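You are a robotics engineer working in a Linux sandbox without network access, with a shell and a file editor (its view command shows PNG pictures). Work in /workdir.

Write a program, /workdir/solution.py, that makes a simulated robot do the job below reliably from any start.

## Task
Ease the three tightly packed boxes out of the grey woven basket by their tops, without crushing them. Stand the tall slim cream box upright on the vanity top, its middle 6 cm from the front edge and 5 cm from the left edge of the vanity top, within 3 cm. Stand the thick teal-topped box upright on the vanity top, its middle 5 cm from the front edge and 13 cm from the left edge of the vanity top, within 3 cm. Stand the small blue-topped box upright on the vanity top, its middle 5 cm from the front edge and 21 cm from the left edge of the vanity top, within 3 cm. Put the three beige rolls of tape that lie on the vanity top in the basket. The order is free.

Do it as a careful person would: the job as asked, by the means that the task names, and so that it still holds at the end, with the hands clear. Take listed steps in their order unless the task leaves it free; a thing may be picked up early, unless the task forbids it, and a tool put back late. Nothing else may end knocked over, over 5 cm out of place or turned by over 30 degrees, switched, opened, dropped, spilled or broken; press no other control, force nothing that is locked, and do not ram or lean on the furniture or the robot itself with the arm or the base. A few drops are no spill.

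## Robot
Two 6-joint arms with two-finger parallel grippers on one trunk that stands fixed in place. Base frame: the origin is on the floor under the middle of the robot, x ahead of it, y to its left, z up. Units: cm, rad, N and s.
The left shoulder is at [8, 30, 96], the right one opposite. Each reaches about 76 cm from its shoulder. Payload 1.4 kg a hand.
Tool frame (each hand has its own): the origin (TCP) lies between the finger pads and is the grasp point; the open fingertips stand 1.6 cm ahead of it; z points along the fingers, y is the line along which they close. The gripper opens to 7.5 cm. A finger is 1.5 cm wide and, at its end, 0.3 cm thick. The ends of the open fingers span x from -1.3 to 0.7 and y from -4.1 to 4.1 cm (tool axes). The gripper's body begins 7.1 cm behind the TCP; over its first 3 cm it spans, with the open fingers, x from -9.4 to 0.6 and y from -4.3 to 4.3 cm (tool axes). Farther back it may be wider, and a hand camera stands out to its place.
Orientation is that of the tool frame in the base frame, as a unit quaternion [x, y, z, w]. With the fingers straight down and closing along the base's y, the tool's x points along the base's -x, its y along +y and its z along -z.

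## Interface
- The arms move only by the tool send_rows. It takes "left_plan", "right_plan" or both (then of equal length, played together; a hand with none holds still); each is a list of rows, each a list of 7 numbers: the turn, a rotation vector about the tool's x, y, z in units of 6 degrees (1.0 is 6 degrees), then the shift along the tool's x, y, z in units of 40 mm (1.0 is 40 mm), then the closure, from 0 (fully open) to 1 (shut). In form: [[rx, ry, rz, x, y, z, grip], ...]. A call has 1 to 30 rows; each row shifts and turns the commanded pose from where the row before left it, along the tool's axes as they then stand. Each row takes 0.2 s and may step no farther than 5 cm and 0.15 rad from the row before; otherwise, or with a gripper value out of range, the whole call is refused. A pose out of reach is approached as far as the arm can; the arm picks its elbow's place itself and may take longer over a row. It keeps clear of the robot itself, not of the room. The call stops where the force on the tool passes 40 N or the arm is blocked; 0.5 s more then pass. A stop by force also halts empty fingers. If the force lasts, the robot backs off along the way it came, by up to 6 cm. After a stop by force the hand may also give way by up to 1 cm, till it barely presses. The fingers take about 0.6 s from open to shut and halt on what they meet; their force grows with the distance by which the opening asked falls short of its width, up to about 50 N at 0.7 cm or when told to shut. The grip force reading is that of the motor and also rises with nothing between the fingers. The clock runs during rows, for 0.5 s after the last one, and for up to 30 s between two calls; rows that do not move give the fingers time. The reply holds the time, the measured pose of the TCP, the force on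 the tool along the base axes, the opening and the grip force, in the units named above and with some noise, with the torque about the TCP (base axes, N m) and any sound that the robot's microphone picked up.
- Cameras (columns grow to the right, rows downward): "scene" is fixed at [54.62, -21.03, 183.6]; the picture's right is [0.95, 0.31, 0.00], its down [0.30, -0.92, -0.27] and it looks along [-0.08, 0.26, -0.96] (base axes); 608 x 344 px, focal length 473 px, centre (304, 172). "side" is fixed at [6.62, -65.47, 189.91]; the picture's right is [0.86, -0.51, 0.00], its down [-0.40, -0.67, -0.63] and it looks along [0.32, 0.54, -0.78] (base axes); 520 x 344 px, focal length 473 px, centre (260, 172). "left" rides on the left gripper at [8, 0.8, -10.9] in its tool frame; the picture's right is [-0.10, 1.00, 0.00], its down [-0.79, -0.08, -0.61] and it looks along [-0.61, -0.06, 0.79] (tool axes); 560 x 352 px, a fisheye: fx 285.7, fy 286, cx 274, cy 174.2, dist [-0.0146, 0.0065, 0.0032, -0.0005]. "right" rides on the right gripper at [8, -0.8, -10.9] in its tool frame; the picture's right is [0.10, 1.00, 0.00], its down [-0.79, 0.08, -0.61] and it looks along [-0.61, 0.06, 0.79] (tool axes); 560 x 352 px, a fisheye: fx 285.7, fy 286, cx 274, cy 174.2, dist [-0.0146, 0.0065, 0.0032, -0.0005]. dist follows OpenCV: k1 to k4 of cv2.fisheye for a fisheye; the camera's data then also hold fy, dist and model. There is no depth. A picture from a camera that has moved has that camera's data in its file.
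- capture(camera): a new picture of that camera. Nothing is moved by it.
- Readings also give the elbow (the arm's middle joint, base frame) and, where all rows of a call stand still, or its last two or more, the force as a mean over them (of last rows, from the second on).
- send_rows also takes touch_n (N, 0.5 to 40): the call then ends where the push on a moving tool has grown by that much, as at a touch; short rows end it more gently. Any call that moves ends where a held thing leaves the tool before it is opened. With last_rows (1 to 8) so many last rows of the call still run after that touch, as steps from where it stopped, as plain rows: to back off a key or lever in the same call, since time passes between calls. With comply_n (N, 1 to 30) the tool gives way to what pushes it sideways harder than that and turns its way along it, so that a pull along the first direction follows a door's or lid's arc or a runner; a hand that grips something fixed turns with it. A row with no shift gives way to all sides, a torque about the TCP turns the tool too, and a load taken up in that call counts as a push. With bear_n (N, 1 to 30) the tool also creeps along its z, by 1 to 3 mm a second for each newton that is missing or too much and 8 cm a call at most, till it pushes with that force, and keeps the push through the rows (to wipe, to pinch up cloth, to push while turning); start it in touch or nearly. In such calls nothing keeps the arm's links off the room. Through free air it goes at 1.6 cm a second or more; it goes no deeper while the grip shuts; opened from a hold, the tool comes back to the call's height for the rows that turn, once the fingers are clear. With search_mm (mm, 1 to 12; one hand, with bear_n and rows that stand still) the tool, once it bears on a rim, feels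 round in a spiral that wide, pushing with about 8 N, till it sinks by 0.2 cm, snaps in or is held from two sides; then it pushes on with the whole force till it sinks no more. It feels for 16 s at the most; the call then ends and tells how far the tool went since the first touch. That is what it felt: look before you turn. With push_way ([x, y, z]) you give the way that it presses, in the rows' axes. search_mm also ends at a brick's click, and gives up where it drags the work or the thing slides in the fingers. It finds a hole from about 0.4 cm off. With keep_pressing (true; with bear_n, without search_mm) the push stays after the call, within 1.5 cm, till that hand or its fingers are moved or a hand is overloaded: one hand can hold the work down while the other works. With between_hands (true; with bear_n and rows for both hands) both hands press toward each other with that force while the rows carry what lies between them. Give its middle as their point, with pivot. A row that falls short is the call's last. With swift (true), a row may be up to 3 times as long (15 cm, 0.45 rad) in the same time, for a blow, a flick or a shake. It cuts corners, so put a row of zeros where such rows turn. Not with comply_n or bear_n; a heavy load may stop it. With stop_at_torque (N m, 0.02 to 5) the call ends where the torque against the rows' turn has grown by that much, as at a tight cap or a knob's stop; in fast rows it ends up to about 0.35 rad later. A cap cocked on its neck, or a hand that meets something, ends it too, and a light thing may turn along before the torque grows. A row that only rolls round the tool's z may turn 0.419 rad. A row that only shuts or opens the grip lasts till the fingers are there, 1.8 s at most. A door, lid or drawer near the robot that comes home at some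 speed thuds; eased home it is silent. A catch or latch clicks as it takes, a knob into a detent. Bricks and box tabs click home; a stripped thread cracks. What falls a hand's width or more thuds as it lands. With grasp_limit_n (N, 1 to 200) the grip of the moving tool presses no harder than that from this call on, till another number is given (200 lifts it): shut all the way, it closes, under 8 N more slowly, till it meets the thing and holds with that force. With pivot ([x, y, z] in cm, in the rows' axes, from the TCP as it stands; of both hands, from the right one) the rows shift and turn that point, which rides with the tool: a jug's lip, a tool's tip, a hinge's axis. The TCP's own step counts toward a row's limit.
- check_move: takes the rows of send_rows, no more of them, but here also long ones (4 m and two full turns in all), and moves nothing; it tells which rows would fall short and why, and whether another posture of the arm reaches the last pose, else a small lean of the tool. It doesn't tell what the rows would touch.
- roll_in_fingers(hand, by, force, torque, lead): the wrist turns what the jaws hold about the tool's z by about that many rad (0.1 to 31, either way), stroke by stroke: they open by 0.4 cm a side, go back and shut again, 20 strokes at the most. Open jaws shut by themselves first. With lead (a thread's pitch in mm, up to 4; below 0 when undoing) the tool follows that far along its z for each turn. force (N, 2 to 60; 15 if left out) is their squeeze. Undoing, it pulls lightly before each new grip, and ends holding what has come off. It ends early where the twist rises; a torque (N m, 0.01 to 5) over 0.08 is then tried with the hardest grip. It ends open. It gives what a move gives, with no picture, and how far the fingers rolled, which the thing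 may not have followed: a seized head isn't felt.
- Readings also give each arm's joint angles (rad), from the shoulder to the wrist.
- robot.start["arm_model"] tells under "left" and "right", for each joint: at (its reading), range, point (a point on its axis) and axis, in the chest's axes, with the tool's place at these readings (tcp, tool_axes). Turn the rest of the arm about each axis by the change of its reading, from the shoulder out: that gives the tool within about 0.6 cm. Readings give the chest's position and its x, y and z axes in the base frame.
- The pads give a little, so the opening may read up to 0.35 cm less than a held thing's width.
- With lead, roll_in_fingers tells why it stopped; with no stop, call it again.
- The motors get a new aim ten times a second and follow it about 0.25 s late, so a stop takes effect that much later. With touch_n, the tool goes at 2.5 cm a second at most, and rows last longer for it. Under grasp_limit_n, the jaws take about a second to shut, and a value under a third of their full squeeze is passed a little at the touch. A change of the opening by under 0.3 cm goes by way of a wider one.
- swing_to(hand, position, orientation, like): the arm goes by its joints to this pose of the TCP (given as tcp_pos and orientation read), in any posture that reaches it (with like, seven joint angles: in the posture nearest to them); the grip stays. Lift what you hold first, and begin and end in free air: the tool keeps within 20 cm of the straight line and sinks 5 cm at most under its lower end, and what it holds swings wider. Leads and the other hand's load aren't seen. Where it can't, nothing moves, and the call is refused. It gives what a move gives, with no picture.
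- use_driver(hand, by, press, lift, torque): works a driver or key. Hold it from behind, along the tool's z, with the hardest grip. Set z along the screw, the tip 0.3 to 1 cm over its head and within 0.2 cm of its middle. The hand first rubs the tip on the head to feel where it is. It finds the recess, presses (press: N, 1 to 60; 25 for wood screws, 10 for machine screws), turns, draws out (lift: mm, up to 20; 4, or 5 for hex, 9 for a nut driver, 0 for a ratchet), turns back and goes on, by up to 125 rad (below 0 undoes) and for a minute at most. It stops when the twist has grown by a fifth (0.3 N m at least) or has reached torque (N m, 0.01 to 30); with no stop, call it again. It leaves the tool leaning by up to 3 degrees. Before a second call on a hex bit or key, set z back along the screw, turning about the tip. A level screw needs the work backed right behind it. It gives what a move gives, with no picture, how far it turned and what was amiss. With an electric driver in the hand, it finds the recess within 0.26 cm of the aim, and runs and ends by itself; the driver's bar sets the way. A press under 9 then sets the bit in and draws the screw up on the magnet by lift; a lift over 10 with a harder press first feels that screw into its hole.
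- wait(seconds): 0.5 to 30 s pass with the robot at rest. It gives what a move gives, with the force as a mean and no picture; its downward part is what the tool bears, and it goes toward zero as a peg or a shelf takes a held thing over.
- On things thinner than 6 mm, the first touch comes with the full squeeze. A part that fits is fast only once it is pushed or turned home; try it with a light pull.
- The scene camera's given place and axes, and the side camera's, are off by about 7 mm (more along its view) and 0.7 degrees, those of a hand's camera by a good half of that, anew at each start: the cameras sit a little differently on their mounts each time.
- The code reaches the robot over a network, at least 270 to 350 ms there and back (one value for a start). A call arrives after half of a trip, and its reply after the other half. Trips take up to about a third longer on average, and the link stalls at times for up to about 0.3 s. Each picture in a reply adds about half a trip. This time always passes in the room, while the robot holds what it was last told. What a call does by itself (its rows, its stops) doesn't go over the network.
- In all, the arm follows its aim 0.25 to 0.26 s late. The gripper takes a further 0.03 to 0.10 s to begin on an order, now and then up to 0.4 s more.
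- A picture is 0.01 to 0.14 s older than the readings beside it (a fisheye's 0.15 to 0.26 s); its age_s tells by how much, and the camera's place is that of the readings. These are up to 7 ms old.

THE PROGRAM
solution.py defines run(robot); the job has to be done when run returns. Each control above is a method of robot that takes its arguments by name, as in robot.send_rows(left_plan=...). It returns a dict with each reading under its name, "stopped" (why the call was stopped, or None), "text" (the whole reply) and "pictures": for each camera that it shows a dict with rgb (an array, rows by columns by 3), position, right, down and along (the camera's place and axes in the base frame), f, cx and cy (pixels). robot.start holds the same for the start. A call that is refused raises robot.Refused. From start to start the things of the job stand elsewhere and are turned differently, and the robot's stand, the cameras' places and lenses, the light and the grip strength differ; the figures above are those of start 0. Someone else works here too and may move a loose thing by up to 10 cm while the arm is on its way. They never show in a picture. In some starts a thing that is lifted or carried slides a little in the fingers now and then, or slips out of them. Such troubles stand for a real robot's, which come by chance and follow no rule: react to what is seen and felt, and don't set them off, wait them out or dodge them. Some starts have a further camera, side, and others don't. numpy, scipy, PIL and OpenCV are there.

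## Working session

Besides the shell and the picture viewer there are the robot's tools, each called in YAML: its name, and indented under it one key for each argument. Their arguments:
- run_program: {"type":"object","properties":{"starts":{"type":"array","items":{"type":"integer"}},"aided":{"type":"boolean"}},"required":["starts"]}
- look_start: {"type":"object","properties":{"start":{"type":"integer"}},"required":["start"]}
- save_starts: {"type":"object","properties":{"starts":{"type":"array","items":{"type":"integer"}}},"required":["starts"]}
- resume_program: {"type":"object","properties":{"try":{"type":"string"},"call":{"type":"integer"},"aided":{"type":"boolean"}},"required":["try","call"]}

Start 0 reads:
time_s: 0.0
left_tcp_pos: [30.82, 30.02, 88.49]
left_orientation: [-0.001, 1.0, -0.004, 0.005]
left_ft_force: [-0.1, 1.1, -0.4]
left_torque: [-0.04, 0.0, -0.03]
left_finger_gap: 7.5
left_grasp_force: 0.2
left_joint angles: [-0.005, 0.138, 0.0, 2.063, 0.93, 1.564, -0.003]
left_elbow: [11.6, 30.0, 122.09]
right_tcp_pos: [39.79, -29.75, 88.42]
right_orientation: [-0.004, 1.0, 0.004, 0.002]
right_ft_force: [0.2, -1.1, -1.3]
right_torque: [-0.02, 0.0, -0.01]
right_finger_gap: 7.5
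right_grasp_force: 0.1
right_joint angles: [0.005, 0.468, 0.0, 1.628, 1.042, 1.564, -0.005]
right_elbow: [19.9, -29.9, 119.62]
chest position: [-0.0, 0.0, 95.99]
chest axes: [[1.0, 0.0, 0.0], [0.0, 1.0, 0.0], [0.0, 0.0, 1.0]]
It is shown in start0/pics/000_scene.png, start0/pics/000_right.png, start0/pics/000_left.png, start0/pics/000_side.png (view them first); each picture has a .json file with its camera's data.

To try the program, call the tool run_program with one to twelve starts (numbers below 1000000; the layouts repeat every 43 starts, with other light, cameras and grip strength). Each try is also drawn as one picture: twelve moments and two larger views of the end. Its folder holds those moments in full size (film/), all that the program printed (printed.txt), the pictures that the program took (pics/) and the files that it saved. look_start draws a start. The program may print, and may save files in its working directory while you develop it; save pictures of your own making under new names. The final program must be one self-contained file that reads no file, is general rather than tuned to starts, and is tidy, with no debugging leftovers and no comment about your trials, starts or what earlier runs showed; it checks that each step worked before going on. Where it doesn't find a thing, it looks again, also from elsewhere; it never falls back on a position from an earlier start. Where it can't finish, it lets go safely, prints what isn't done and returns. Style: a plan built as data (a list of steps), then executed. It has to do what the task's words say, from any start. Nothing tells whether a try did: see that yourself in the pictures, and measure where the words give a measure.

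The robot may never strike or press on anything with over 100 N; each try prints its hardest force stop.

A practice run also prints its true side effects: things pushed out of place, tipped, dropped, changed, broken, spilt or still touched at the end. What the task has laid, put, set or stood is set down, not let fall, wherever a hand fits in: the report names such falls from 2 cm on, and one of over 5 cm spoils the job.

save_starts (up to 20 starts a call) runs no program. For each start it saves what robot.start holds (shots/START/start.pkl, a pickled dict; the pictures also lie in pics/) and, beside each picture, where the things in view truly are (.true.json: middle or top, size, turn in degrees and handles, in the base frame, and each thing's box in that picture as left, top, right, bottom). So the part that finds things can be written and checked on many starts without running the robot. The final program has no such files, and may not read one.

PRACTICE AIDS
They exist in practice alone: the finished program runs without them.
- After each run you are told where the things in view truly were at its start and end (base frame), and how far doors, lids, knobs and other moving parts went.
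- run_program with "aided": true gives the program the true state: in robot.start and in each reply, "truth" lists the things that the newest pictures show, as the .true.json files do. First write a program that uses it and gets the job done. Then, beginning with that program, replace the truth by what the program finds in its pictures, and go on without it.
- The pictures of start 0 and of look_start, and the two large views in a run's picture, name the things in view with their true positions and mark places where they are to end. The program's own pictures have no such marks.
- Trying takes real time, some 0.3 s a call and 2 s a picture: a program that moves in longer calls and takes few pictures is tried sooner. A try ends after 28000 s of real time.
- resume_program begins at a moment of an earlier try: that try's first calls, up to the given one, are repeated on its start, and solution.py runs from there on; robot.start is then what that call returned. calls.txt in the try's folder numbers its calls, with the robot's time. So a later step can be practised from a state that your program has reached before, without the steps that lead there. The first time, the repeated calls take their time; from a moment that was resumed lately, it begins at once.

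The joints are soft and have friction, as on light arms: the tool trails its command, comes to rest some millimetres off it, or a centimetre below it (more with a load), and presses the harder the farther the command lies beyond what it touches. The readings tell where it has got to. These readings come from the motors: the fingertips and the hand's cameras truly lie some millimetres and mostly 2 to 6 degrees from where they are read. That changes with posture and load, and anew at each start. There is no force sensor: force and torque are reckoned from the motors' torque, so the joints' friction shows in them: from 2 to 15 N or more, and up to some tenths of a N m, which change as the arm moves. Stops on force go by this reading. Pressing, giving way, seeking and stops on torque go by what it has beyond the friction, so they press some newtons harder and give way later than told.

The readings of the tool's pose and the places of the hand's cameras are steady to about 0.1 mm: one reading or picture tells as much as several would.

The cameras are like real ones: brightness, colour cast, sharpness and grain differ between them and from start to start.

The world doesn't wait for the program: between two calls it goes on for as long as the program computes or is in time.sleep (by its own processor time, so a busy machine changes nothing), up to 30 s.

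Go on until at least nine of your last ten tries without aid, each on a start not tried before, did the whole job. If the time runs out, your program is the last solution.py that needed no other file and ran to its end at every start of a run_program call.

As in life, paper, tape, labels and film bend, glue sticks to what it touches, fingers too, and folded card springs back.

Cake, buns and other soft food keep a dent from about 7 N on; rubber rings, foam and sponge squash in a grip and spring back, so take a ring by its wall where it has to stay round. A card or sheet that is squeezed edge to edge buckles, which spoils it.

```bash
cd /workdir; ls -laR . | head -50; cat start0/pics/*.json; nproc; free -g; python3 -c "import cv2, numpy, scipy; print(cv2.__version__, numpy.__version__, scipy.__version__)"; python3 --version; pip list 2>/dev/null
```

```text
.:
total 16
drwxr-xr-x  4 agent agent 4096 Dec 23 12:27 .
drwxr-xr-x 22 root  root  4096 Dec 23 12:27 ..
drwxr-xr-x  2 agent agent 4096 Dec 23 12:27 pics
drwxr-xr-x  3 agent agent 4096 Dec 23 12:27 start0

./pics:
total 8
drwxr-xr-x 2 agent agent 4096 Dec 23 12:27 .
drwxr-xr-x 4 agent agent 4096 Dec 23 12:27 ..

./start0:
total 12
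drwxr-xr-x 3 agent agent 4096 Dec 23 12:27 .
drwxr-xr-x 4 agent agent 4096 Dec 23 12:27 ..
drwxr-xr-x 2 agent agent 4096 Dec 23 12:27 pics

./start0/pics:
total 1140
drwxr-xr-x 2 agent agent   4096 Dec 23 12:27 .
drwxr-xr-x 3 agent agent   4096 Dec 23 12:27 ..
-rw-r--r-- 1 agent agent    274 Jan  1  1970 000_left.json
-rw-r--r-- 1 agent agent 286771 Jan  1  1970 000_left.png
-rw-r--r-- 1 agent agent    272 Jan  1  1970 000_right.json
-rw-r--r-- 1 agent agent 230797 Jan  1  1970 000_right.png
-rw-r--r-- 1 agent agent    195 Jan  1  1970 000_scene.json
-rw-r--r-- 1 agent agent 339103 Jan  1  1970 000_scene.png
-rw-r--r-- 1 agent agent    195 Jan  1  1970 000_side.json
-rw-r--r-- 1 agent agent 277850 Jan  1  1970 000_side.png
{"position": [22.62, 30.83, 99.31], "right": [0.0968, 0.9953, -0.0047], "down": [0.7808, -0.0729, 0.6205], "along": [0.6173, -0.0637, -0.7842], "f": 285.7, "cx": 274.0, "cy": 174.2, "fy": 286.0, "dist": [-0.0146, 0.0065, 0.0032, -0.0005], "model": "fisheye", "age_s": 0.182}{"position": [31.74, -30.65, 99.35], "right": [-0.1064, 0.9943, 0.008], "down": [0.7838, 0.0789, 0.6159], "along": [0.6118, 0.0717, -0.7878], "f": 285.7, "cx": 274.0, "cy": 174.2, "fy": 286.0, "dist": [-0.0146, 0.0065, 0.0032, -0.0005], "model": "fisheye", "age_s": 0.177}{"position": [54.62, -21.03, 183.6], "right": [0.9509, 0.3096, 0.0], "down": [0.2981, -0.9155, -0.2702], "along": [-0.0836, 0.2569, -0.9628], "f": 472.6, "cx": 304.0, "cy": 172.0, "age_s": 0.034}{"position": [6.62, -65.47, 189.91], "right": [0.8613, -0.5081, 0.0], "down": [-0.3953, -0.6701, -0.6282], "along": [0.3192, 0.5411, -0.778], "f": 472.6, "cx": 260.0, "cy": 172.0, "age_s": 0.039}2
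               total        used        free      shared  buff/cache   available
Mem:               3           0           3           0           0           3
Swap:              0           0           0
4.12.0 2.3.5 1.16.1
Python 3.13.15
```

View /workdir/start0/pics/000_scene.png

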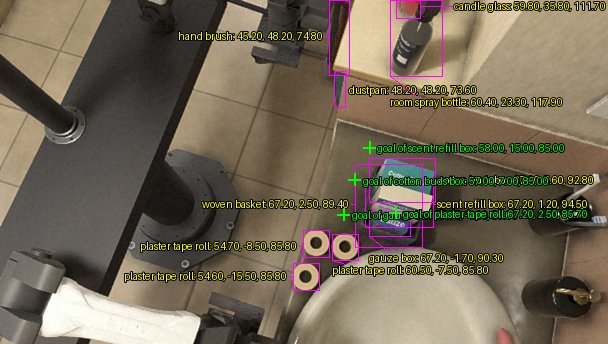

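View /workdir/start0/pics/000_side.png

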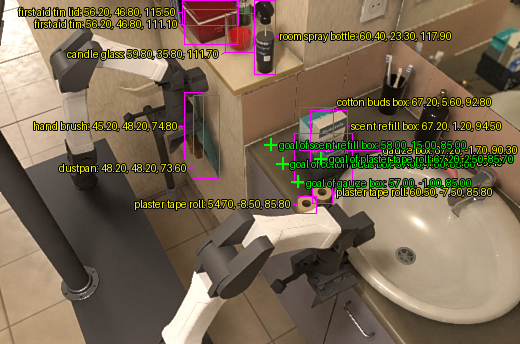

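View /workdir/start0/pics/000_left.png

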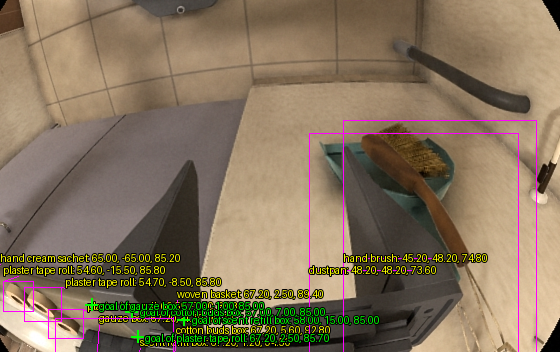

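View /workdir/start0/pics/000_right.png

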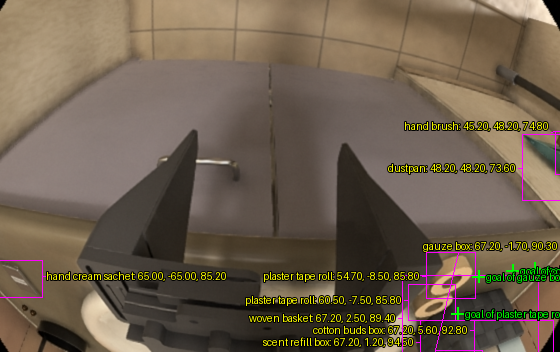

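save_starts:
  starts: [0,1,2,3,4,5,6,7,8,9,10,11,12,13,14,15,16,17,18,19]

```text
shots/0: start.pkl, pics/000_scene.true.json, pics/000_right.true.json, pics/000_left.true.json, pics/000_side.true.json
shots/1: start.pkl, pics/000_scene.true.json, pics/000_right.true.json, pics/000_left.true.json, pics/000_side.true.json
shots/2: start.pkl, pics/000_scene.true.json, pics/000_right.true.json, pics/000_left.true.json, pics/000_side.true.json
shots/3: start.pkl, pics/000_scene.true.json, pics/000_right.true.json, pics/000_left.true.json, pics/000_side.true.json
shots/4: start.pkl, pics/000_scene.true.json, pics/000_right.true.json, pics/000_left.true.json, pics/000_side.true.json
shots/5: start.pkl, pics/000_scene.true.json, pics/000_right.true.json, pics/000_left.true.json, pics/000_side.true.json
shots/6: start.pkl, pics/000_scene.true.json, pics/000_right.true.json, pics/000_left.true.json, pics/000_side.true.json
shots/7: start.pkl, pics/000_scene.true.json, pics/000_right.true.json, pics/000_left.true.json, pics/000_side.true.json
shots/8: start.pkl, pics/000_scene.true.json, pics/000_right.true.json, pics/000_left.true.json, pics/000_side.true.json
shots/9: start.pkl, pics/000_scene.true.json, pics/000_right.true.json, pics/000_left.true.json, pics/000_side.true.json
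shots/10: start.pkl, pics/000_scene.true.json, pics/000_right.true.json, pics/000_left.true.json, pics/000_side.true.json
shots/11: start.pkl, pics/000_scene.true.json, pics/000_right.true.json, pics/000_left.true.json
shots/12: start.pkl, pics/000_scene.true.json, pics/000_right.true.json, pics/000_left.true.json, pics/000_side.true.json
shots/13: start.pkl, pics/000_scene.true.json, pics/000_right.true.json, pics/000_left.true.json, pics/000_side.true.json
shots/14: start.pkl, pics/000_scene.true.json, pics/000_right.true.json, pics/000_left.true.json, pics/000_side.true.json
shots/15: start.pkl, pics/000_scene.true.json, pics/000_right.true.json, pics/000_left.true.json, pics/000_side.true.json
shots/16: start.pkl, pics/000_scene.true.json, pics/000_right.true.json, pics/000_left.true.json, pics/000_side.true.json
shots/17: start.pkl, pics/000_scene.true.json, pics/000_right.true.json, pics/000_left.true.json, pics/000_side.true.json
shots/18: start.pkl, pics/000_scene.true.json, pics/000_right.true.json, pics/000_left.true.json, pics/000_side.true.json
shots/19: start.pkl, pics/000_scene.true.json, pics/000_right.true.json, pics/000_left.true.json, pics/000_side.true.json
```

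save_starts:
  starts: [20,21,22,23,24,25,26,27,28,29,30,31,32,33,34,35,36,37,38,39]

```text
shots/20: start.pkl, pics/000_scene.true.json, pics/000_right.true.json, pics/000_left.true.json, pics/000_side.true.json
shots/21: start.pkl, pics/000_scene.true.json, pics/000_right.true.json, pics/000_left.true.json, pics/000_side.true.json
shots/22: start.pkl, pics/000_scene.true.json, pics/000_right.true.json, pics/000_left.true.json, pics/000_side.true.json
shots/23: start.pkl, pics/000_scene.true.json, pics/000_right.true.json, pics/000_left.true.json, pics/000_side.true.json
shots/24: start.pkl, pics/000_scene.true.json, pics/000_right.true.json, pics/000_left.true.json, pics/000_side.true.json
shots/25: start.pkl, pics/000_scene.true.json, pics/000_right.true.json, pics/000_left.true.json, pics/000_side.true.json
shots/26: start.pkl, pics/000_scene.true.json, pics/000_right.true.json, pics/000_left.true.json, pics/000_side.true.json
shots/27: start.pkl, pics/000_scene.true.json, pics/000_right.true.json, pics/000_left.true.json, pics/000_side.true.json
shots/28: start.pkl, pics/000_scene.true.json, pics/000_right.true.json, pics/000_left.true.json, pics/000_side.true.json
shots/29: start.pkl, pics/000_scene.true.json, pics/000_right.true.json, pics/000_left.true.json, pics/000_side.true.json
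shots/30: start.pkl, pics/000_scene.true.json, pics/000_right.true.json, pics/000_left.true.json, pics/000_side.true.json
shots/31: start.pkl, pics/000_scene.true.json, pics/000_right.true.json, pics/000_left.true.json, pics/000_side.true.json
shots/32: start.pkl, pics/000_scene.true.json, pics/000_right.true.json, pics/000_left.true.json, pics/000_side.true.json
shots/33: start.pkl, pics/000_scene.true.json, pics/000_right.true.json, pics/000_left.true.json, pics/000_side.true.json
shots/34: start.pkl, pics/000_scene.true.json, pics/000_right.true.json, pics/000_left.true.json, pics/000_side.true.json
shots/35: start.pkl, pics/000_scene.true.json, pics/000_right.true.json, pics/000_left.true.json, pics/000_side.true.json
shots/36: start.pkl, pics/000_scene.true.json, pics/000_right.true.json, pics/000_left.true.json, pics/000_side.true.json
shots/37: start.pkl, pics/000_scene.true.json, pics/000_right.true.json, pics/000_left.true.json, pics/000_side.true.json
shots/38: start.pkl, pics/000_scene.true.json, pics/000_right.true.json, pics/000_left.true.json, pics/000_side.true.json
shots/39: start.pkl, pics/000_scene.true.json, pics/000_right.true.json, pics/000_left.true.json
```

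```bash
cd /workdir; ls shots/0 shots/0/pics; cat shots/0/pics/000_scene.true.json; echo; cat shots/0/pics/000_side.true.json; echo; python3 -c "
import pickle
d=pickle.load(open('shots/0/start.pkl','rb'))
for k,v in d.items():
    if k=='pictures':
        for c,p in v.items(): print(c,{a:(b if a!='rgb' else b.shape) for a,b in p.items()})
    else: print(k,repr(v))
"
```

```text
shots/0:
pics
start.pkl

shots/0/pics:
000_left.json
000_left.png
000_left.true.json
000_right.json
000_right.png
000_right.true.json
000_scene.json
000_scene.png
000_scene.true.json
000_side.json
000_side.png
000_side.true.json
{"time_s": 0.0, "things": [{"name": "scent refill box", "centre": [67.2, 1.2, 94.5], "size": [8.8, 3.0, 18.2], "yaw": 0.0, "tilt": 0, "foot_top_z": [85.4, 103.6], "box": [365, 182, 433, 227]}, {"name": "vanity top left end", "top": [66.0, 8.5, 85.0], "size": [19.0, 22.0], "yaw": -90.0}, {"name": "cotton buds box", "centre": [67.2, 5.6, 92.8], "size": [9.0, 5.4, 14.8], "yaw": 0.0, "tilt": 0, "foot_top_z": [85.4, 100.2], "box": [369, 158, 435, 202]}, {"name": "gauze box", "centre": [67.2, -1.7, 90.3], "size": [6.2, 2.4, 9.8], "yaw": 0.0, "tilt": 0, "foot_top_z": [85.4, 95.2], "box": [369, 211, 410, 236]}, {"name": "plaster tape roll", "centre": [60.5, -7.5, 85.8], "size": [5.2, 5.2, 1.6], "yaw": -90.0, "tilt": 0, "foot_top_z": [85.0, 86.6], "box": [332, 234, 358, 260]}, {"name": "woven basket", "centre": [67.2, 2.5, 89.4], "size": [12.8, 10.8, 8.8], "yaw": -90.0, "tilt": 0, "foot_top_z": [85.0, 93.8], "box": [355, 164, 422, 247]}, {"name": "plaster tape roll", "centre": [54.7, -8.5, 85.8], "size": [5.2, 5.2, 1.6], "yaw": -90.0, "tilt": 0, "foot_top_z": [85.0, 86.6], "box": [303, 230, 329, 257]}, {"name": "plaster tape roll", "centre": [54.6, -15.5, 85.8], "size": [5.2, 5.2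, 1.6], "yaw": -80.0, "tilt": 0, "foot_top_z": [85.0, 86.6], "box": [293, 263, 319, 290]}, {"name": "hand brush", "centre": [45.2, 48.2, 74.8], "size": [11.4, 2.2, 40.8], "yaw": -90.0, "tilt": 1, "foot_top_z": [54.4, 95.3], "box": [329, 0, 349, 75]}, {"name": "dustpan", "centre": [48.2, 48.2, 73.6], "size": [22.4, 4.1, 43.3], "yaw": -90.0, "tilt": 2, "foot_top_z": [51.9, 95.3], "box": [334, 71, 345, 107]}, {"name": "candle glass", "centre": [59.8, 35.8, 111.7], "size": [8.0, 7.8, 7.8], "yaw": -90.0, "tilt": 0, "foot_top_z": [107.8, 115.6], "box": [396, 0, 420, 18]}, {"name": "first aid tin", "centre": [56.2, 46.8, 111.1], "size": [10.6, 12.2, 6.6], "yaw": -90.0, "tilt": 0, "foot_top_z": [107.8, 114.4]}, {"name": "first aid tin lid", "centre": [56.2, 46.8, 115.5], "handles": [[50.1, 46.8, 115.4]], "moves": "turns", "axis": [0.0, 1.0, 0.0], "pivot": [62.4, 46.8, 114.4], "now": -0.0, "shut_open": [0.0, 100.0]}, {"name": "room spray bottle", "centre": [60.4, 23.3, 117.9], "size": [4.8, 5.4, 20.2], "yaw": -160.0, "tilt": 0, "foot_top_z": [107.8, 128.0], "box": [390, 0, 442, 76]}, {"name": "hand cream sachet", "centre": [65.0, -65.0, 85.2], "size": [5.0, 7.6, 0.4], "yaw": -90.0, "tilt": 0, "foot_top_z": [85.0, 85.4]}]}
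{"time_s": 0.0, "things": [{"name": "scent refill box", "centre": [67.2, 1.2, 94.5], "size": [8.8, 3.0, 18.2], "yaw": 0.0, "tilt": 0, "foot_top_z": [85.4, 103.6], "box": [310, 110, 347, 161]}, {"name": "vanity top left end", "top": [66.0, 8.5, 85.0], "size": [19.0, 22.0], "yaw": -90.0}, {"name": "cotton buds box", "centre": [67.2, 5.6, 92.8], "size": [9.0, 5.4, 14.8], "yaw": 0.0, "tilt": 0, "foot_top_z": [85.4, 100.2], "box": [299, 107, 333, 150]}, {"name": "gauze box", "centre": [67.2, -1.7, 90.3], "size": [6.2, 2.4, 9.8], "yaw": 0.0, "tilt": 0, "foot_top_z": [85.4, 95.2], "box": [320, 141, 345, 163]}, {"name": "plaster tape roll", "centre": [60.5, -7.5, 85.8], "size": [5.2, 5.2, 1.6], "yaw": -90.0, "tilt": 0, "foot_top_z": [85.0, 86.6], "box": [312, 185, 332, 203]}, {"name": "woven basket", "centre": [67.2, 2.5, 89.4], "size": [12.8, 10.8, 8.8], "yaw": -90.0, "tilt": 0, "foot_top_z": [85.0, 93.8], "box": [294, 133, 352, 183]}, {"name": "plaster tape roll", "centre": [54.7, -8.5, 85.8], "size": [5.2, 5.2, 1.6], "yaw": -90.0, "tilt": 0, "foot_top_z": [85.0, 86.6], "box": [297, 196, 316, 213]}, {"name": "plaster tape roll", "centre": [54.6, -15.5, 85.8], "size": [5.2, 5.2, 1.6], "yaw": -80.0, "tilt": 0, "foot_top_z": [85.0, 86.6]}, {"name": "hand brush", "centre": [45.2, 48.2, 74.8], "size": [11.4, 2.2, 40.8], "yaw": -90.0, "tilt": 1, "foot_top_z": [54.4, 95.3], "box": [184, 92, 203, 159]}, {"name": "dustpan", "centre": [48.2, 48.2, 73.6], "size": [22.4, 4.1, 43.3], "yaw": -90.0, "tilt": 2, "foot_top_z": [51.9, 95.3], "box": [193, 95, 219, 178]}, {"name": "candle glass", "centre": [59.8, 35.8, 111.7], "size": [8.0, 7.8, 7.8], "yaw": -90.0, "tilt": 0, "foot_top_z": [107.8, 115.6], "box": [225, 13, 254, 52]}, {"name": "first aid tin", "centre": [56.2, 46.8, 111.1], "size":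 [10.6, 12.2, 6.6], "yaw": -90.0, "tilt": 0, "foot_top_z": [107.8, 114.4], "box": [184, 9, 237, 44]}, {"name": "first aid tin lid", "centre": [56.2, 46.8, 115.5], "handles": [[50.1, 46.8, 115.4]], "moves": "turns", "axis": [0.0, 1.0, 0.0], "pivot": [62.4, 46.8, 114.4], "now": -0.0, "shut_open": [0.0, 100.0], "box": [182, 0, 238, 25]}, {"name": "room spray bottle", "centre": [60.4, 23.3, 117.9], "size": [4.8, 5.4, 20.2], "yaw": -160.0, "tilt": 0, "foot_top_z": [107.8, 128.0], "box": [254, 0, 275, 74]}, {"name": "hand cream sachet", "centre": [65.0, -65.0, 85.2], "size": [5.0, 7.6, 0.4], "yaw": -90.0, "tilt": 0, "foot_top_z": [85.0, 85.4]}]}
stopped None
text 'time_s: 0.0\nleft_tcp_pos: [30.82, 30.02, 88.49]\nleft_orientation: [-0.001, 1.0, -0.004, 0.005]\nleft_ft_force: [-0.1, 1.1, -0.4]\nleft_torque: [-0.04, 0.0, -0.03]\nleft_finger_gap: 7.5\nleft_grasp_force: 0.2\nleft_joint angles: [-0.005, 0.138, 0.0, 2.063, 0.93, 1.564, -0.003]\nleft_elbow: [11.6, 30.0, 122.09]\nright_tcp_pos: [39.79, -29.75, 88.42]\nright_orientation: [-0.004, 1.0, 0.004, 0.002]\nright_ft_force: [0.2, -1.1, -1.3]\nright_torque: [-0.02, 0.0, -0.01]\nright_finger_gap: 7.5\nright_grasp_force: 0.1\nright_joint angles: [0.005, 0.468, 0.0, 1.628, 1.042, 1.564, -0.005]\nright_elbow: [19.9, -29.9, 119.62]\nchest position: [-0.0, 0.0, 95.99]\nchest axes: [[1.0, 0.0, 0.0], [0.0, 1.0, 0.0], [0.0, 0.0, 1.0]]'
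time_s 0.0
left_tcp_pos [30.82, 30.02, 88.49]
left_orientation [-0.001, 1.0, -0.004, 0.005]
left_ft_force [-0.1, 1.1, -0.4]
left_torque [-0.04, 0.0, -0.03]
left_finger_gap 7.5
left_grasp_force 0.2
left_joint angles [-0.005, 0.138, 0.0, 2.063, 0.93, 1.564, -0.003]
left_elbow [11.6, 30.0, 122.09]
right_tcp_pos [39.79, -29.75, 88.42]
right_orientation [-0.004, 1.0, 0.004, 0.002]
right_ft_force [0.2, -1.1, -1.3]
right_torque [-0.02, 0.0, -0.01]
right_finger_gap 7.5
right_grasp_force 0.1
right_joint angles [0.005, 0.468, 0.0, 1.628, 1.042, 1.564, -0.005]
right_elbow [19.9, -29.9, 119.62]
chest position [-0.0, 0.0, 95.99]
chest axes [[1.0, 0.0, 0.0], [0.0, 1.0, 0.0], [0.0, 0.0, 1.0]]
scene {'position': array([ 54.62, -21.03, 183.6 ]), 'right': array([0.9509, 0.3096, 0.    ]), 'down': array([ 0.2981, -0.9155, -0.2702]), 'along': array([-0.0836,  0.2569, -0.9628]), 'f': 472.6, 'cx': 304.0, 'cy': 172.0, 'age_s': 0.034, 'rgb': (344, 608, 3)}
right {'position': array([ 31.74, -30.65,  99.35]), 'right': array([-0.1064,  0.9943,  0.008 ]), 'down': array([0.7838, 0.0789, 0.6159]), 'along': array([ 0.6118,  0.0717, -0.7878]), 'f': 285.7, 'cx': 274.0, 'cy': 174.2, 'fy': 286.0, 'dist': array([-0.0146,  0.0065,  0.0032, -0.0005]), 'model': 'fisheye', 'age_s': 0.177, 'rgb': (352, 560, 3)}
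left {'position': array([22.62, 30.83, 99.31]), 'right': array([ 0.0968,  0.9953, -0.0047]), 'down': array([ 0.7808, -0.0729,  0.6205]), 'along': array([ 0.6173, -0.0637, -0.7842]), 'f': 285.7, 'cx': 274.0, 'cy': 174.2, 'fy': 286.0, 'dist': array([-0.0146,  0.0065,  0.0032, -0.0005]), 'model': 'fisheye', 'age_s': 0.182, 'rgb': (352, 560, 3)}
side {'position': array([  6.62, -65.47, 189.91]), 'right': array([ 0.8613, -0.5081,  0.    ]), 'down': array([-0.3953, -0.6701, -0.6282]), 'along': array([ 0.3192,  0.5411, -0.778 ]), 'f': 472.6, 'cx': 260.0, 'cy': 172.0, 'age_s': 0.039, 'rgb': (344, 520, 3)}
arm_model {'left': {'at': [-0.00454, 0.13771, 0.0, 2.06263, 0.93113, 1.56434, -0.00367], 'range': [[-2.58309, 3.01942], [-1.53589, 2.05949], [0.0, 0.0], [0.03491, 3.05433], [-1.53589, 1.53589], [0.03491, 3.10669], [-2.05949, 2.05949]], 'point': [[6.0, 30.0, -4.09], [8.0, 30.01, 0.0], [8.0, 30.01, 0.0], [11.63, 30.02, 26.15], [34.96, 30.13, 16.57], [38.99, 30.15, 9.21], [35.07, 30.11, 5.64]], 'axis': [[0.0, 0.0, -1.0], [-0.0046, 1.0, 0.0], [0.0, 0.0, 0.0], [-0.0046, 1.0, 0.0], [-0.0046, 1.0, 0.0], [0.9999, 0.0046, 0.0101], [-0.0102, 0.0064, 0.9999]], 'slides': [False, False, False, False, False, False, False], 'tcp': [30.81, 30.02, -7.5], 'tool_axes': [[-1.0, -0.001, -0.0102], [-0.0009, 1.0, -0.0064], [0.0102, -0.0064, -0.9999]]}, 'right': {'at': [0.00454, 0.4674, 0.0, 1.62892, 1.04144, 1.56347, -0.00436], 'range': [[-2.58309, 3.01942], [-1.53589, 2.05949], [0.0, 0.0], [0.03491, 3.05433], [-1.53589, 1.53589], [0.03491, 3.10669], [-2.05949, 2.05949]], 'point': [[6.0, -30.0, -4.09], [8.0, -29.99, 0.0], [8.0, -29.99, 0.0], [19.9, -29.93, 23.57], [44.1, -29.82, 16.47], [48.08, -29.81, 9.08], [44.14, -29.8, 5.54]], 'axis': [[0.0, 0.0, 1.0], [-0.0046, 1.0, 0.0], [0.0, 0.0, 0.0], [-0.0046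, 1.0, 0.0], [-0.0046, 1.0, 0.0], [-1.0, -0.0046, -0.0039], [0.0038, 0.0073, -1.0]], 'slides': [False, False, False, False, False, False, False], 'tcp': [39.79, -29.74, -7.58], 'tool_axes': [[-1.0, -0.009, -0.0039], [-0.009, 0.9999, 0.0073], [0.0038, 0.0073, -1.0]]}}
```

save_starts:
  starts: [40,41,42,43,44,45,46,47,48,49,50,51,52,53,54,55,56,57,58,59]

```text
shots/40: start.pkl, pics/000_scene.true.json, pics/000_right.true.json, pics/000_left.true.json, pics/000_side.true.json
shots/41: start.pkl, pics/000_scene.true.json, pics/000_right.true.json, pics/000_left.true.json, pics/000_side.true.json
shots/42: start.pkl, pics/000_scene.true.json, pics/000_right.true.json, pics/000_left.true.json, pics/000_side.true.json
shots/43: start.pkl, pics/000_scene.true.json, pics/000_right.true.json, pics/000_left.true.json, pics/000_side.true.json
shots/44: start.pkl, pics/000_scene.true.json, pics/000_right.true.json, pics/000_left.true.json, pics/000_side.true.json
shots/45: start.pkl, pics/000_scene.true.json, pics/000_right.true.json, pics/000_left.true.json, pics/000_side.true.json
shots/46: start.pkl, pics/000_scene.true.json, pics/000_right.true.json, pics/000_left.true.json, pics/000_side.true.json
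shots/47: start.pkl, pics/000_scene.true.json, pics/000_right.true.json, pics/000_left.true.json, pics/000_side.true.json
shots/48: start.pkl, pics/000_scene.true.json, pics/000_right.true.json, pics/000_left.true.json, pics/000_side.true.json
shots/49: start.pkl, pics/000_scene.true.json, pics/000_right.true.json, pics/000_left.true.json, pics/000_side.true.json
shots/50: start.pkl, pics/000_scene.true.json, pics/000_right.true.json, pics/000_left.true.json, pics/000_side.true.json
shots/51: start.pkl, pics/000_scene.true.json, pics/000_right.true.json, pics/000_left.true.json, pics/000_side.true.json
shots/52: start.pkl, pics/000_scene.true.json, pics/000_right.true.json, pics/000_left.true.json, pics/000_side.true.json
shots/53: start.pkl, pics/000_scene.true.json, pics/000_right.true.json, pics/000_left.true.json, pics/000_side.true.json
shots/54: start.pkl, pics/000_scene.true.json, pics/000_right.true.json, pics/000_left.true.json, pics/000_side.true.json
shots/55: start.pkl, pics/000_scene.true.json, pics/000_right.true.json, pics/000_left.true.json, pics/000_side.true.json
shots/56: start.pkl, pics/000_scene.true.json, pics/000_right.true.json, pics/000_left.true.json, pics/000_side.true.json
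shots/57: start.pkl, pics/000_scene.true.json, pics/000_right.true.json, pics/000_left.true.json, pics/000_side.true.json
shots/58: start.pkl, pics/000_scene.true.json, pics/000_right.true.json, pics/000_left.true.json, pics/000_side.true.json
shots/59: start.pkl, pics/000_scene.true.json, pics/000_right.true.json, pics/000_left.true.json, pics/000_side.true.json
```

```bash
cd /workdir; cat > summ.py <<'E'
import json,pickle,glob,sys
for s in range(0,46):
    t=json.load(open(f'shots/{s}/pics/000_scene.true.json'))['things']
    d=pickle.load(open(f'shots/{s}/start.pkl','rb'))
    print('---',s,'side' in d['pictures'], d['pictures']['scene']['position'], d['pictures']['scene']['f'], d['left_tcp_pos'], d['right_tcp_pos'],d['chest position'])
    for x in t:
        n=x['name']
        if any(k in n for k in ['box','roll','basket','vanity']):
            print('   ',n[:14].ljust(14),x.get('centre',x.get('top')),x['size'],x['yaw'],x.get('tilt'))
E
python3 summ.py | head -230
```

```text
--- 0 True [ 54.62 -21.03 183.6 ] 472.6 [30.82, 30.02, 88.49] [39.79, -29.75, 88.42] [-0.0, 0.0, 95.99]
    scent refill b [67.2, 1.2, 94.5] [8.8, 3.0, 18.2] 0.0 0
    vanity top lef [66.0, 8.5, 85.0] [19.0, 22.0] -90.0 None
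    cotton buds bo [67.2, 5.6, 92.8] [9.0, 5.4, 14.8] 0.0 0
    gauze box      [67.2, -1.7, 90.3] [6.2, 2.4, 9.8] 0.0 0
    plaster tape r [60.5, -7.5, 85.8] [5.2, 5.2, 1.6] -90.0 0
    woven basket   [67.2, 2.5, 89.4] [12.8, 10.8, 8.8] -90.0 0
    plaster tape r [54.7, -8.5, 85.8] [5.2, 5.2, 1.6] -90.0 0
    plaster tape r [54.6, -15.5, 85.8] [5.2, 5.2, 1.6] -80.0 0
--- 1 True [ 29.77   9.01 182.61] 472.6 [30.64, 29.94, 88.62] [39.82, -30.06, 88.54] [0.02, 0.01, 96.0]
    scent refill b [67.2, 7.3, 94.5] [8.8, 3.0, 18.2] 0.0 0
    vanity top lef [66.0, 13.5, 85.0] [19.0, 22.0] -90.0 None
    cotton buds bo [67.2, 11.7, 92.8] [9.0, 5.4, 14.8] 0.0 0
    gauze box      [67.2, 4.4, 90.3] [6.2, 2.4, 9.8] 0.0 0
    plaster tape r [60.5, -1.4, 85.8] [5.2, 5.2, 1.6] -90.0 0
    woven basket   [67.2, 8.6, 89.4] [12.8, 10.8, 8.8] -90.0 0
    plaster tape r [54.7, -2.4, 85.8] [5.2, 5.2, 1.6] -90.0 0
    plaster tape r [54.5, -9.4, 85.8] [5.2, 5.2, 1.6] 0.0 0
--- 2 True [ 47.46 -12.49 185.33] 472.6 [30.61, 29.77, 88.57] [39.86, -29.86, 88.47] [-0.01, 0.0, 96.0]
    scent refill b [67.2, 6.2, 94.5] [8.8, 3.0, 18.2] 0.0 0
    vanity top lef [66.0, 13.5, 85.0] [19.0, 22.0] -90.0 None
    cotton buds bo [67.2, 10.6, 92.8] [9.0, 5.4, 14.8] 0.0 0
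    gauze box      [67.2, 3.3, 90.3] [6.2, 2.4, 9.8] 0.0 0
    plaster tape r [60.5, -2.5, 85.8] [5.2, 5.2, 1.6] -90.0 0
    woven basket   [67.2, 7.5, 89.4] [12.8, 10.8, 8.8] -90.0 0
    plaster tape r [54.7, -3.5, 85.8] [5.2, 5.2, 1.6] -90.0 0
    plaster tape r [54.6, -13.3, 85.8] [5.2, 5.2, 1.6] -3.0 0
--- 3 True [ 23.99  -7.78 180.79] 430.8 [30.69, 30.1, 88.6] [40.02, -29.95, 88.58] [0.02, -0.01, 95.99]
    scent refill b [67.2, 6.2, 94.5] [8.8, 3.0, 18.2] 0.0 0
    vanity top lef [66.0, 13.5, 85.0] [19.0, 22.0] -90.0 None
    cotton buds bo [67.2, 10.6, 92.8] [9.0, 5.4, 14.8] 0.0 0
    gauze box      [67.2, 3.3, 90.3] [6.2, 2.4, 9.8] 0.0 0
    plaster tape r [60.5, -2.5, 85.8] [5.2, 5.2, 1.6] -90.0 0
    woven basket   [67.2, 7.5, 89.4] [12.8, 10.8, 8.8] -90.0 0
    plaster tape r [54.7, -3.5, 85.8] [5.2, 5.2, 1.6] -90.0 0
    plaster tape r [54.4, -11.7, 85.8] [5.2, 5.2, 1.6] -163.0 0
--- 4 True [ 31.03 -26.91 177.27] 472.6 [30.77, 30.05, 77.11] [39.47, -29.98, 88.56] [-0.01, -0.0, 96.01]
    scent refill b [62.2, 6.2, 94.5] [8.8, 3.0, 18.2] 0.0 0
    vanity top lef [61.0, 13.5, 85.0] [19.0, 22.0] -90.0 None
    cotton buds bo [62.2, 10.6, 92.8] [9.0, 5.4, 14.8] 0.0 0
    gauze box      [62.2, 3.3, 90.3] [6.2, 2.4, 9.8] 0.0 0
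    plaster tape r [55.5, -2.5, 85.8] [5.2, 5.2, 1.6] -90.0 0
    woven basket   [62.2, 7.5, 89.4] [12.8, 10.8, 8.8] -90.0 0
    plaster tape r [49.7, -3.5, 85.8] [5.2, 5.2, 1.6] -90.0 0
    plaster tape r [50.9, -10.7, 85.8] [5.2, 5.2, 1.6] -179.0 0
--- 5 True [ 55.63  12.22 185.59] 472.6 [30.6, 30.05, 88.47] [39.68, -30.11, 88.45] [0.0, 0.01, 96.0]
    scent refill b [68.3, 6.2, 94.5] [8.8, 3.0, 18.2] 0.0 0
    vanity top lef [66.0, 13.5, 85.0] [19.0, 22.0] -90.0 None
    cotton buds bo [68.3, 10.6, 92.8] [9.0, 5.4, 14.8] 0.0 0
    gauze box      [68.3, 3.3, 90.3] [6.2, 2.4, 9.8] 0.0 0
    plaster tape r [61.6, -2.5, 85.8] [5.2, 5.2, 1.6] -90.0 0
    woven basket   [68.3, 7.6, 89.4] [12.8, 10.8, 8.8] -90.0 0
    plaster tape r [55.8, -3.5, 85.8] [5.2, 5.2, 1.6] -90.0 0
    plaster tape r [53.6, -15.8, 85.8] [5.2, 5.2, 1.6] 94.0 0
--- 6 True [ 35.02   6.38 185.49] 472.6 [30.6, 30.03, 88.52] [39.84, -29.98, 88.43] [-0.01, 0.01, 96.02]
    scent refill b [72.2, 7.6, 94.5] [8.8, 3.0, 18.2] 0.0 0
    vanity top lef [71.0, 13.5, 85.0] [19.0, 22.0] -90.0 None
    cotton buds bo [72.2, 12.0, 92.8] [9.0, 5.4, 14.8] 0.0 0
    gauze box      [72.2, 4.7, 90.3] [6.2, 2.4, 9.8] 0.0 0
    plaster tape r [65.5, -1.1, 85.8] [5.2, 5.2, 1.6] -90.0 0
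    woven basket   [72.2, 8.9, 89.4] [12.8, 10.8, 8.8] -90.0 0
    plaster tape r [59.7, -2.1, 85.8] [5.2, 5.2, 1.6] -90.0 0
    plaster tape r [59.7, -8.1, 85.8] [5.2, 5.2, 1.6] -90.0 0
--- 7 True [ 50.    -7.12 183.05] 472.6 [30.76, 30.0, 77.14] [39.83, -30.16, 88.4] [0.0, 0.01, 96.01]
    scent refill b [62.2, 6.2, 94.5] [8.8, 3.0, 18.2] 0.0 0
    vanity top lef [61.0, 13.5, 85.0] [19.0, 22.0] -90.0 None
    cotton buds bo [62.2, 10.6, 92.8] [9.0, 5.4, 14.8] 0.0 0
    gauze box      [62.2, 3.3, 90.3] [6.2, 2.4, 9.8] 0.0 0
    plaster tape r [55.5, -2.5, 85.8] [5.2, 5.2, 1.6] -90.0 0
    woven basket   [62.2, 7.5, 89.4] [12.8, 10.8, 8.8] -90.0 0
    plaster tape r [49.7, -3.5, 85.8] [5.2, 5.2, 1.6] -90.0 0
    plaster tape r [49.1, -11.3, 85.8] [5.2, 5.2, 1.6] -175.0 0
--- 8 True [ 47.28   3.57 186.09] 472.6 [30.61, 30.01, 88.66] [39.81, -30.0, 88.53] [0.0, 0.01, 96.0]
    scent refill b [67.2, 11.2, 94.5] [8.8, 3.0, 18.2] 0.0 0
    vanity top lef [66.0, 18.5, 85.0] [19.0, 22.0] -90.0 None
    cotton buds bo [67.2, 15.6, 92.8] [9.0, 5.4, 14.8] 0.0 0
    gauze box      [67.2, 8.3, 90.3] [6.2, 2.4, 9.8] 0.0 0
    plaster tape r [60.5, 2.5, 85.8] [5.2, 5.2, 1.6] -90.0 0
    woven basket   [67.2, 12.5, 89.4] [12.8, 10.8, 8.8] -90.0 0
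    plaster tape r [54.7, 1.5, 85.8] [5.2, 5.2, 1.6] -90.0 0
    plaster tape r [54.1, -5.6, 85.8] [5.2, 5.2, 1.6] -97.0 0
--- 9 True [ 25.36  -5.74 181.65] 442.9 [30.68, 30.05, 88.48] [39.56, -29.92, 88.41] [0.01, 0.01, 96.0]
    scent refill b [67.2, 6.2, 94.5] [8.8, 3.0, 18.2] 0.0 0
    vanity top lef [66.0, 13.5, 85.0] [19.0, 22.0] -90.0 None
    cotton buds bo [67.2, 10.6, 92.8] [9.0, 5.4, 14.8] 0.0 0
    gauze box      [67.2, 3.3, 90.3] [6.2, 2.4, 9.8] 0.0 0
    plaster tape r [60.5, -2.5, 85.8] [5.2, 5.2, 1.6] -90.0 0
    woven basket   [67.2, 7.5, 89.4] [12.8, 10.8, 8.8] -90.0 0
    plaster tape r [54.7, -3.5, 85.8] [5.2, 5.2, 1.6] -90.0 0
    plaster tape r [55.0, -11.0, 85.8] [5.2, 5.2, 1.6] -95.0 0
--- 10 True [ 18.11   4.54 177.81] 465.7 [30.58, 29.81, 77.07] [39.39, -30.26, 88.42] [-0.01, -0.01, 95.99]
    scent refill b [62.2, 6.2, 94.5] [8.8, 3.0, 18.2] 0.0 0
    vanity top lef [61.0, 13.5, 85.0] [19.0, 22.0] -90.0 None
    cotton buds bo [62.2, 10.6, 92.8] [9.0, 5.4, 14.8] 0.0 0
    gauze box      [62.2, 3.3, 90.3] [6.2, 2.4, 9.8] 0.0 0
    plaster tape r [55.5, -2.5, 85.8] [5.2, 5.2, 1.6] -90.0 0
    woven basket   [62.2, 7.5, 89.4] [12.8, 10.8, 8.8] -90.0 0
    plaster tape r [49.7, -3.5, 85.8] [5.2, 5.2, 1.6] -90.0 0
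    plaster tape r [50.3, -11.3, 85.8] [5.2, 5.2, 1.6] 12.0 0
--- 11 False [ 57.14 -16.8  178.25] 472.6 [38.56, 22.37, 88.83] [39.91, -29.97, 88.46] [0.01, 0.02, 96.0]
    scent refill b [62.2, 11.2, 94.5] [8.8, 3.0, 18.2] 0.0 0
    vanity top lef [61.0, 18.5, 85.0] [19.0, 22.0] -90.0 None
    cotton buds bo [62.2, 15.6, 92.8] [9.0, 5.4, 14.8] 0.0 0
    gauze box      [62.2, 8.3, 90.3] [6.2, 2.4, 9.8] 0.0 0
    plaster tape r [55.5, 2.5, 85.8] [5.2, 5.2, 1.6] -90.0 0
    woven basket   [62.2, 12.5, 89.4] [12.8, 10.8, 8.8] -90.0 0
    plaster tape r [49.7, 1.5, 85.8] [5.2, 5.2, 1.6] -90.0 0
    plaster tape r [49.3, -6.8, 85.8] [5.2, 5.2, 1.6] 14.0 0
--- 12 True [ 29.4   -1.96 184.06] 472.6 [30.69, 30.06, 88.55] [39.71, -30.0, 88.46] [-0.0, 0.0, 96.0]
    scent refill b [72.2, 1.2, 94.5] [8.8, 3.0, 18.2] 0.0 0
    vanity top lef [71.0, 8.5, 85.0] [19.0, 22.0] -90.0 None
    cotton buds bo [72.2, 5.6, 92.8] [9.0, 5.4, 14.8] 0.0 0
    gauze box      [72.2, -1.7, 90.3] [6.2, 2.4, 9.8] 0.0 0
    plaster tape r [65.5, -7.5, 85.8] [5.2, 5.2, 1.6] -90.0 0
    woven basket   [72.2, 2.5, 89.4] [12.8, 10.8, 8.8] -90.0 0
    plaster tape r [59.7, -8.5, 85.8] [5.2, 5.2, 1.6] -90.0 0
    plaster tape r [59.0, -16.2, 85.8] [5.2, 5.2, 1.6] -180.0 0
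--- 13 True [ 60.23 -17.05 184.31] 472.6 [30.63, 29.99, 88.5] [39.72, -29.77, 88.43] [0.0, -0.03, 96.0]
    scent refill b [68.4, 6.2, 94.5] [8.8, 3.0, 18.2] 0.0 0
    vanity top lef [66.0, 13.5, 85.0] [19.0, 22.0] -90.0 None
    cotton buds bo [68.4, 10.6, 92.8] [9.0, 5.4, 14.8] 0.0 0
    gauze box      [68.4, 3.3, 90.3] [6.2, 2.4, 9.8] 0.0 0
    plaster tape r [61.7, -2.5, 85.8] [5.2, 5.2, 1.6] -90.0 0
    woven basket   [68.4, 7.6, 89.4] [12.8, 10.8, 8.8] -90.0 0
    plaster tape r [55.9, -3.5, 85.8] [5.2, 5.2, 1.6] -90.0 0
    plaster tape r [54.2, -11.1, 85.8] [5.2, 5.2, 1.6] -174.0 0
--- 14 True [ 55.4  -17.54 184.95] 472.6 [30.56, 29.84, 88.43] [39.51, -29.89, 88.45] [0.01, 0.0, 96.01]
    scent refill b [67.2, 6.2, 94.5] [8.8, 3.0, 18.2] 0.0 0
    vanity top lef [66.0, 13.5, 85.0] [19.0, 22.0] -90.0 None
    cotton buds bo [67.2, 10.6, 92.8] [9.0, 5.4, 14.8] 0.0 0
    gauze box      [67.2, 3.3, 90.3] [6.2, 2.4, 9.8] 0.0 0
    plaster tape r [60.5, -2.5, 85.8] [5.2, 5.2, 1.6] -90.0 0
    woven basket   [67.2, 7.5, 89.4] [12.8, 10.8, 8.8] -90.0 0
    plaster tape r [53.9, -3.2, 85.8] [5.2, 5.2, 1.6] -1.0 0
    plaster tape r [55.7, -11.3, 85.8] [5.2, 5.2, 1.6] 91.0 0
--- 15 True [ 35.65 -25.64 181.88] 472.6 [30.61, 29.81, 88.53] [39.74, -30.18, 88.45] [0.0, -0.01, 96.01]
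    scent refill b [72.2, 2.2, 94.5] [8.8, 3.0, 18.2] 0.0 0
    vanity top lef [71.0, 8.5, 85.0] [19.0, 22.0] -90.0 None
    cotton buds bo [72.2, 6.6, 92.8] [9.0, 5.4, 14.8] 0.0 0
    gauze box      [72.2, -0.7, 90.3] [6.2, 2.4, 9.8] 0.0 0
    plaster tape r [65.5, -6.5, 85.8] [5.2, 5.2, 1.6] -90.0 0
    woven basket   [72.2, 3.5, 89.4] [12.8, 10.8, 8.8] -90.0 0
    plaster tape r [59.7, -7.5, 85.8] [5.2, 5.2, 1.6] -90.0 0
    plaster tape r [59.7, -13.5, 85.8] [5.2, 5.2, 1.6] -90.0 0
--- 16 True [ 44.83  -4.94 186.13] 472.6 [30.2, 30.03, 88.73] [39.81, -30.07, 88.47] [-0.01, -0.01, 95.99]
    scent refill b [67.2, 1.2, 94.5] [8.8, 3.0, 18.2] 0.0 0
    vanity top lef [66.0, 8.5, 85.0] [19.0, 22.0] -90.0 None
    cotton buds bo [67.2, 5.6, 92.8] [9.0, 5.4, 14.8] 0.0 0
    gauze box      [67.2, -1.7, 90.3] [6.2, 2.4, 9.8] 0.0 0
    plaster tape r [60.5, -7.5, 85.8] [5.2, 5.2, 1.6] -90.0 0
    woven basket   [67.2, 2.5, 89.4] [12.8, 10.8, 8.8] -90.0 0
    plaster tape r [54.7, -8.5, 85.8] [5.2, 5.2, 1.6] -90.0 0
    plaster tape r [54.0, -15.7, 85.8] [5.2, 5.2, 1.6] -178.0 0
--- 17 True [ 36.11  11.22 181.66] 472.6 [30.81, 29.79, 77.13] [39.86, -30.29, 88.47] [0.0, -0.01, 95.99]
    scent refill b [62.2, 7.7, 94.5] [8.8, 3.0, 18.2] 0.0 0
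    vanity top lef [61.0, 13.5, 85.0] [19.0, 22.0] -90.0 None
    cotton buds bo [62.2, 12.1, 92.8] [9.0, 5.4, 14.8] 0.0 0
    gauze box      [62.2, 4.8, 90.3] [6.2, 2.4, 9.8] 0.0 0
    plaster tape r [55.5, -1.0, 85.8] [5.2, 5.2, 1.6] -90.0 0
    woven basket   [62.2, 9.0, 89.4] [12.8, 10.8, 8.8] -90.0 0
    plaster tape r [49.7, -2.0, 85.8] [5.2, 5.2, 1.6] -90.0 0
    plaster tape r [49.4, -13.0, 85.8] [5.2, 5.2, 1.6] -178.0 0
--- 18 True [ 81.98 -10.75 183.79] 472.6 [30.81, 30.04, 88.53] [39.69, -30.24, 88.43] [0.01, -0.0, 96.0]
    scent refill b [72.2, 12.7, 94.5] [8.8, 3.0, 18.2] 0.0 0
    vanity top lef [71.0, 18.5, 85.0] [19.0, 22.0] -90.0 None
    cotton buds bo [72.2, 17.1, 92.8] [9.0, 5.4, 14.8] 0.0 0
    gauze box      [72.2, 9.8, 90.3] [6.2, 2.4, 9.8] 0.0 0
    plaster tape r [65.5, 4.0, 85.8] [5.2, 5.2, 1.6] -90.0 0
    woven basket   [72.2, 14.0, 89.4] [12.8, 10.8, 8.8] -90.0 0
    plaster tape r [59.7, 3.0, 85.8] [5.2, 5.2, 1.6] -90.0 0
    plaster tape r [60.9, -3.9, 85.8] [5.2, 5.2, 1.6] -1.0 0
--- 19 True [ 65.57  -4.69 185.58] 472.6 [30.76, 30.17, 88.53] [39.76, -30.09, 88.45] [0.03, -0.01, 96.0]
    scent refill b [67.2, 1.2, 94.5] [8.8, 3.0, 18.2] 0.0 0
    vanity top lef [66.0, 8.5, 85.0] [19.0, 22.0] -90.0 None
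    cotton buds bo [67.2, 5.6, 92.8] [9.0, 5.4, 14.8] 0.0 0
    gauze box      [67.2, -1.7, 90.3] [6.2, 2.4, 9.8] 0.0 0
    plaster tape r [60.5, -7.5, 85.8] [5.2, 5.2, 1.6] -90.0 0
    woven basket   [67.2, 2.5, 89.4] [12.8, 10.8, 8.8] -90.0 0
    plaster tape r [54.7, -8.5, 85.8] [5.2, 5.2, 1.6] -90.0 0
    plaster tape r [54.6, -15.7, 85.8] [5.2, 5.2, 1.6] -3.0 0
--- 20 True [ 63.73  -3.84 186.19] 472.6 [30.62, 30.07, 88.49] [39.74, -30.33, 88.42] [0.01, 0.01, 95.99]
    scent refill b [67.2, 11.2, 94.5] [8.8, 3.0, 18.2] 0.0 0
    vanity top lef [66.0, 18.5, 85.0] [19.0, 22.0] -90.0 None
    cotton buds bo [67.2, 15.6, 92.8] [9.0, 5.4, 14.8] 0.0 0
    gauze box      [67.2, 8.3, 90.3] [6.2, 2.4, 9.8] 0.0 0
    plaster tape r [60.5, 2.5, 85.8] [5.2, 5.2, 1.6] -90.0 0
    woven basket   [67.2, 12.5, 89.4] [12.8, 10.8, 8.8] -90.0 0
    plaster tape r [54.7, 1.5, 85.8] [5.2, 5.2, 1.6] -90.0 0
    plaster tape r [54.6, -7.7, 85.8] [5.2, 5.2, 1.6] 93.0 0
--- 21 True [ 22.57  -1.06 180.65] 472.6 [30.58, 30.01, 88.43] [39.95, -29.69, 88.45] [0.0, 0.0, 96.0]
    scent refill b [67.2, 1.2, 94.5] [8.8, 3.0, 18.2] 0.0 0
    vanity top lef [66.0, 8.5, 85.0] [19.0, 22.0] -90.0 None
    cotton buds bo [67.2, 5.6, 92.8] [9.0, 5.4, 14.8] 0.0 0
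    gauze box      [67.2, -1.7, 90.3] [6.2, 2.4, 9.8] 0.0 0
    plaster tape r [60.5, -7.5, 85.8] [5.2, 5.2, 1.6] -90.0 0
    woven basket   [67.2, 2.5, 89.4] [12.8, 10.8, 8.8] -90.0 0
    plaster tape r [54.7, -8.5, 85.8] [5.2, 5.2, 1.6] -90.0 0
    plaster tape r [54.1, -18.9, 85.8] [5.2, 5.2, 1.6] 97.0 0
--- 22 True [ 34.45  15.62 180.98] 472.6 [30.34, 30.06, 77.26] [39.77, -30.03, 88.55] [-0.0, 0.01, 95.99]
    scent refill b [62.2, 6.2, 94.5] [8.8, 3.0, 18.2] 0.0 0
    vanity top lef [61.0, 13.5, 85.0] [19.0, 22.0] -90.0 None
    cotton buds bo [62.2, 10.6, 92.8] [9.0, 5.4, 14.8] 0.0 0
    gauze box      [62.2, 3.3, 90.3] [6.2, 2.4, 9.8] 0.0 0
    plaster tape r [55.5, -2.5, 85.8] [5.2, 5.2, 1.6] -90.0 0
    woven basket   [62.2, 7.5, 89.4] [12.8, 10.8, 8.8] -90.0 0
    plaster tape r [49.7, -3.5, 85.8] [5.2, 5.2, 1.6] -90.0 0
    plaster tape r [49.7, -11.2, 85.8] [5.2, 5.2, 1.6] -6.0 0
--- 23 True [ 57.25 -12.6  185.68] 472.6 [30.79, 30.03, 88.47] [39.62, -30.26, 88.43] [0.01, -0.0, 95.99]
    scent refill b [67.2, 12.5, 94.5] [8.8, 3.0, 18.2] 0.0 0
    vanity top lef [66.0, 18.5, 85.0] [19.0, 22.0] -90.0 None
    cotton buds bo [67.2, 16.9, 92.8] [9.0, 5.4, 14.8] 0.0 0
    gauze box      [67.2, 9.6, 90.3] [6.2, 2.4, 9.8] 0.0 0
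    plaster tape r [60.5, 3.8, 85.8] [5.2, 5.2, 1.6] -90.0 0
    woven basket   [67.2, 13.8, 89.4] [12.8, 10.8, 8.8] -90.0 0
    plaster tape r [54.7, 2.8, 85.8] [5.2, 5.2, 1.6] -90.0 0
    plaster tape r [54.6, -4.7, 85.8] [5.2, 5.2, 1.6] 93.0 0
--- 24 True [ 64.26 -29.74 180.96] 472.6 [30.23, 30.01, 88.78] [39.97, -30.17, 88.47] [-0.01, 0.0, 95.99]
    scent refill b [67.2, -2.9, 94.5] [8.8, 3.0, 18.2] 0.0 0
    vanity top lef [66.0, 3.5, 85.0] [19.0, 22.0] -90.0 None
    cotton buds bo [67.2, 1.5, 92.8] [9.0, 5.4, 14.8] 0.0 0
    gauze box      [67.2, -5.8, 90.3] [6.2, 2.4, 9.8] 0.0 0
    plaster tape r [60.5, -11.6, 85.8] [5.2, 5.2, 1.6] -90.0 0
    woven basket   [67.2, -1.6, 89.4] [12.8, 10.8, 8.8] -90.0 0
    plaster tape r [54.7, -12.6, 85.8] [5.2, 5.2, 1.6] -90.0 0
    plaster tape r [55.5, -21.0, 85.8] [5.2, 5.2, 1.6] 84.0 0
--- 25 True [ 32.24   5.22 181.67] 472.6 [30.83, 30.13, 77.08] [39.81, -29.96, 88.54] [-0.01, 0.0, 96.01]
    scent refill b [62.2, 7.1, 94.5] [8.8, 3.0, 18.2] 0.0 0
    vanity top lef [61.0, 13.5, 85.0] [19.0, 22.0] -90.0 None
    cotton buds bo [62.2, 11.5, 92.8] [9.0, 5.4, 14.8] 0.0 0
    gauze box      [62.2, 4.2, 90.3] [6.2, 2.4, 9.8] 0.0 0Traceback (most recent call last):
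  File "/workdir/summ.py", line 9, in <module>
    print('   ',n[:14].ljust(14),x.get('centre',x.get('top')),x['size'],x['yaw'],x.get('tilt'))
    ~~~~~^^^^^^^^^^^^^^^^^^^^^^^^^^^^^^^^^^^^^^^^^^^^^^^^^^^^^^^^^^^^^^^^^^^^^^^^^^^^^^^^^^^^^^
BrokenPipeError: [Errno 32] Broken pipe
```

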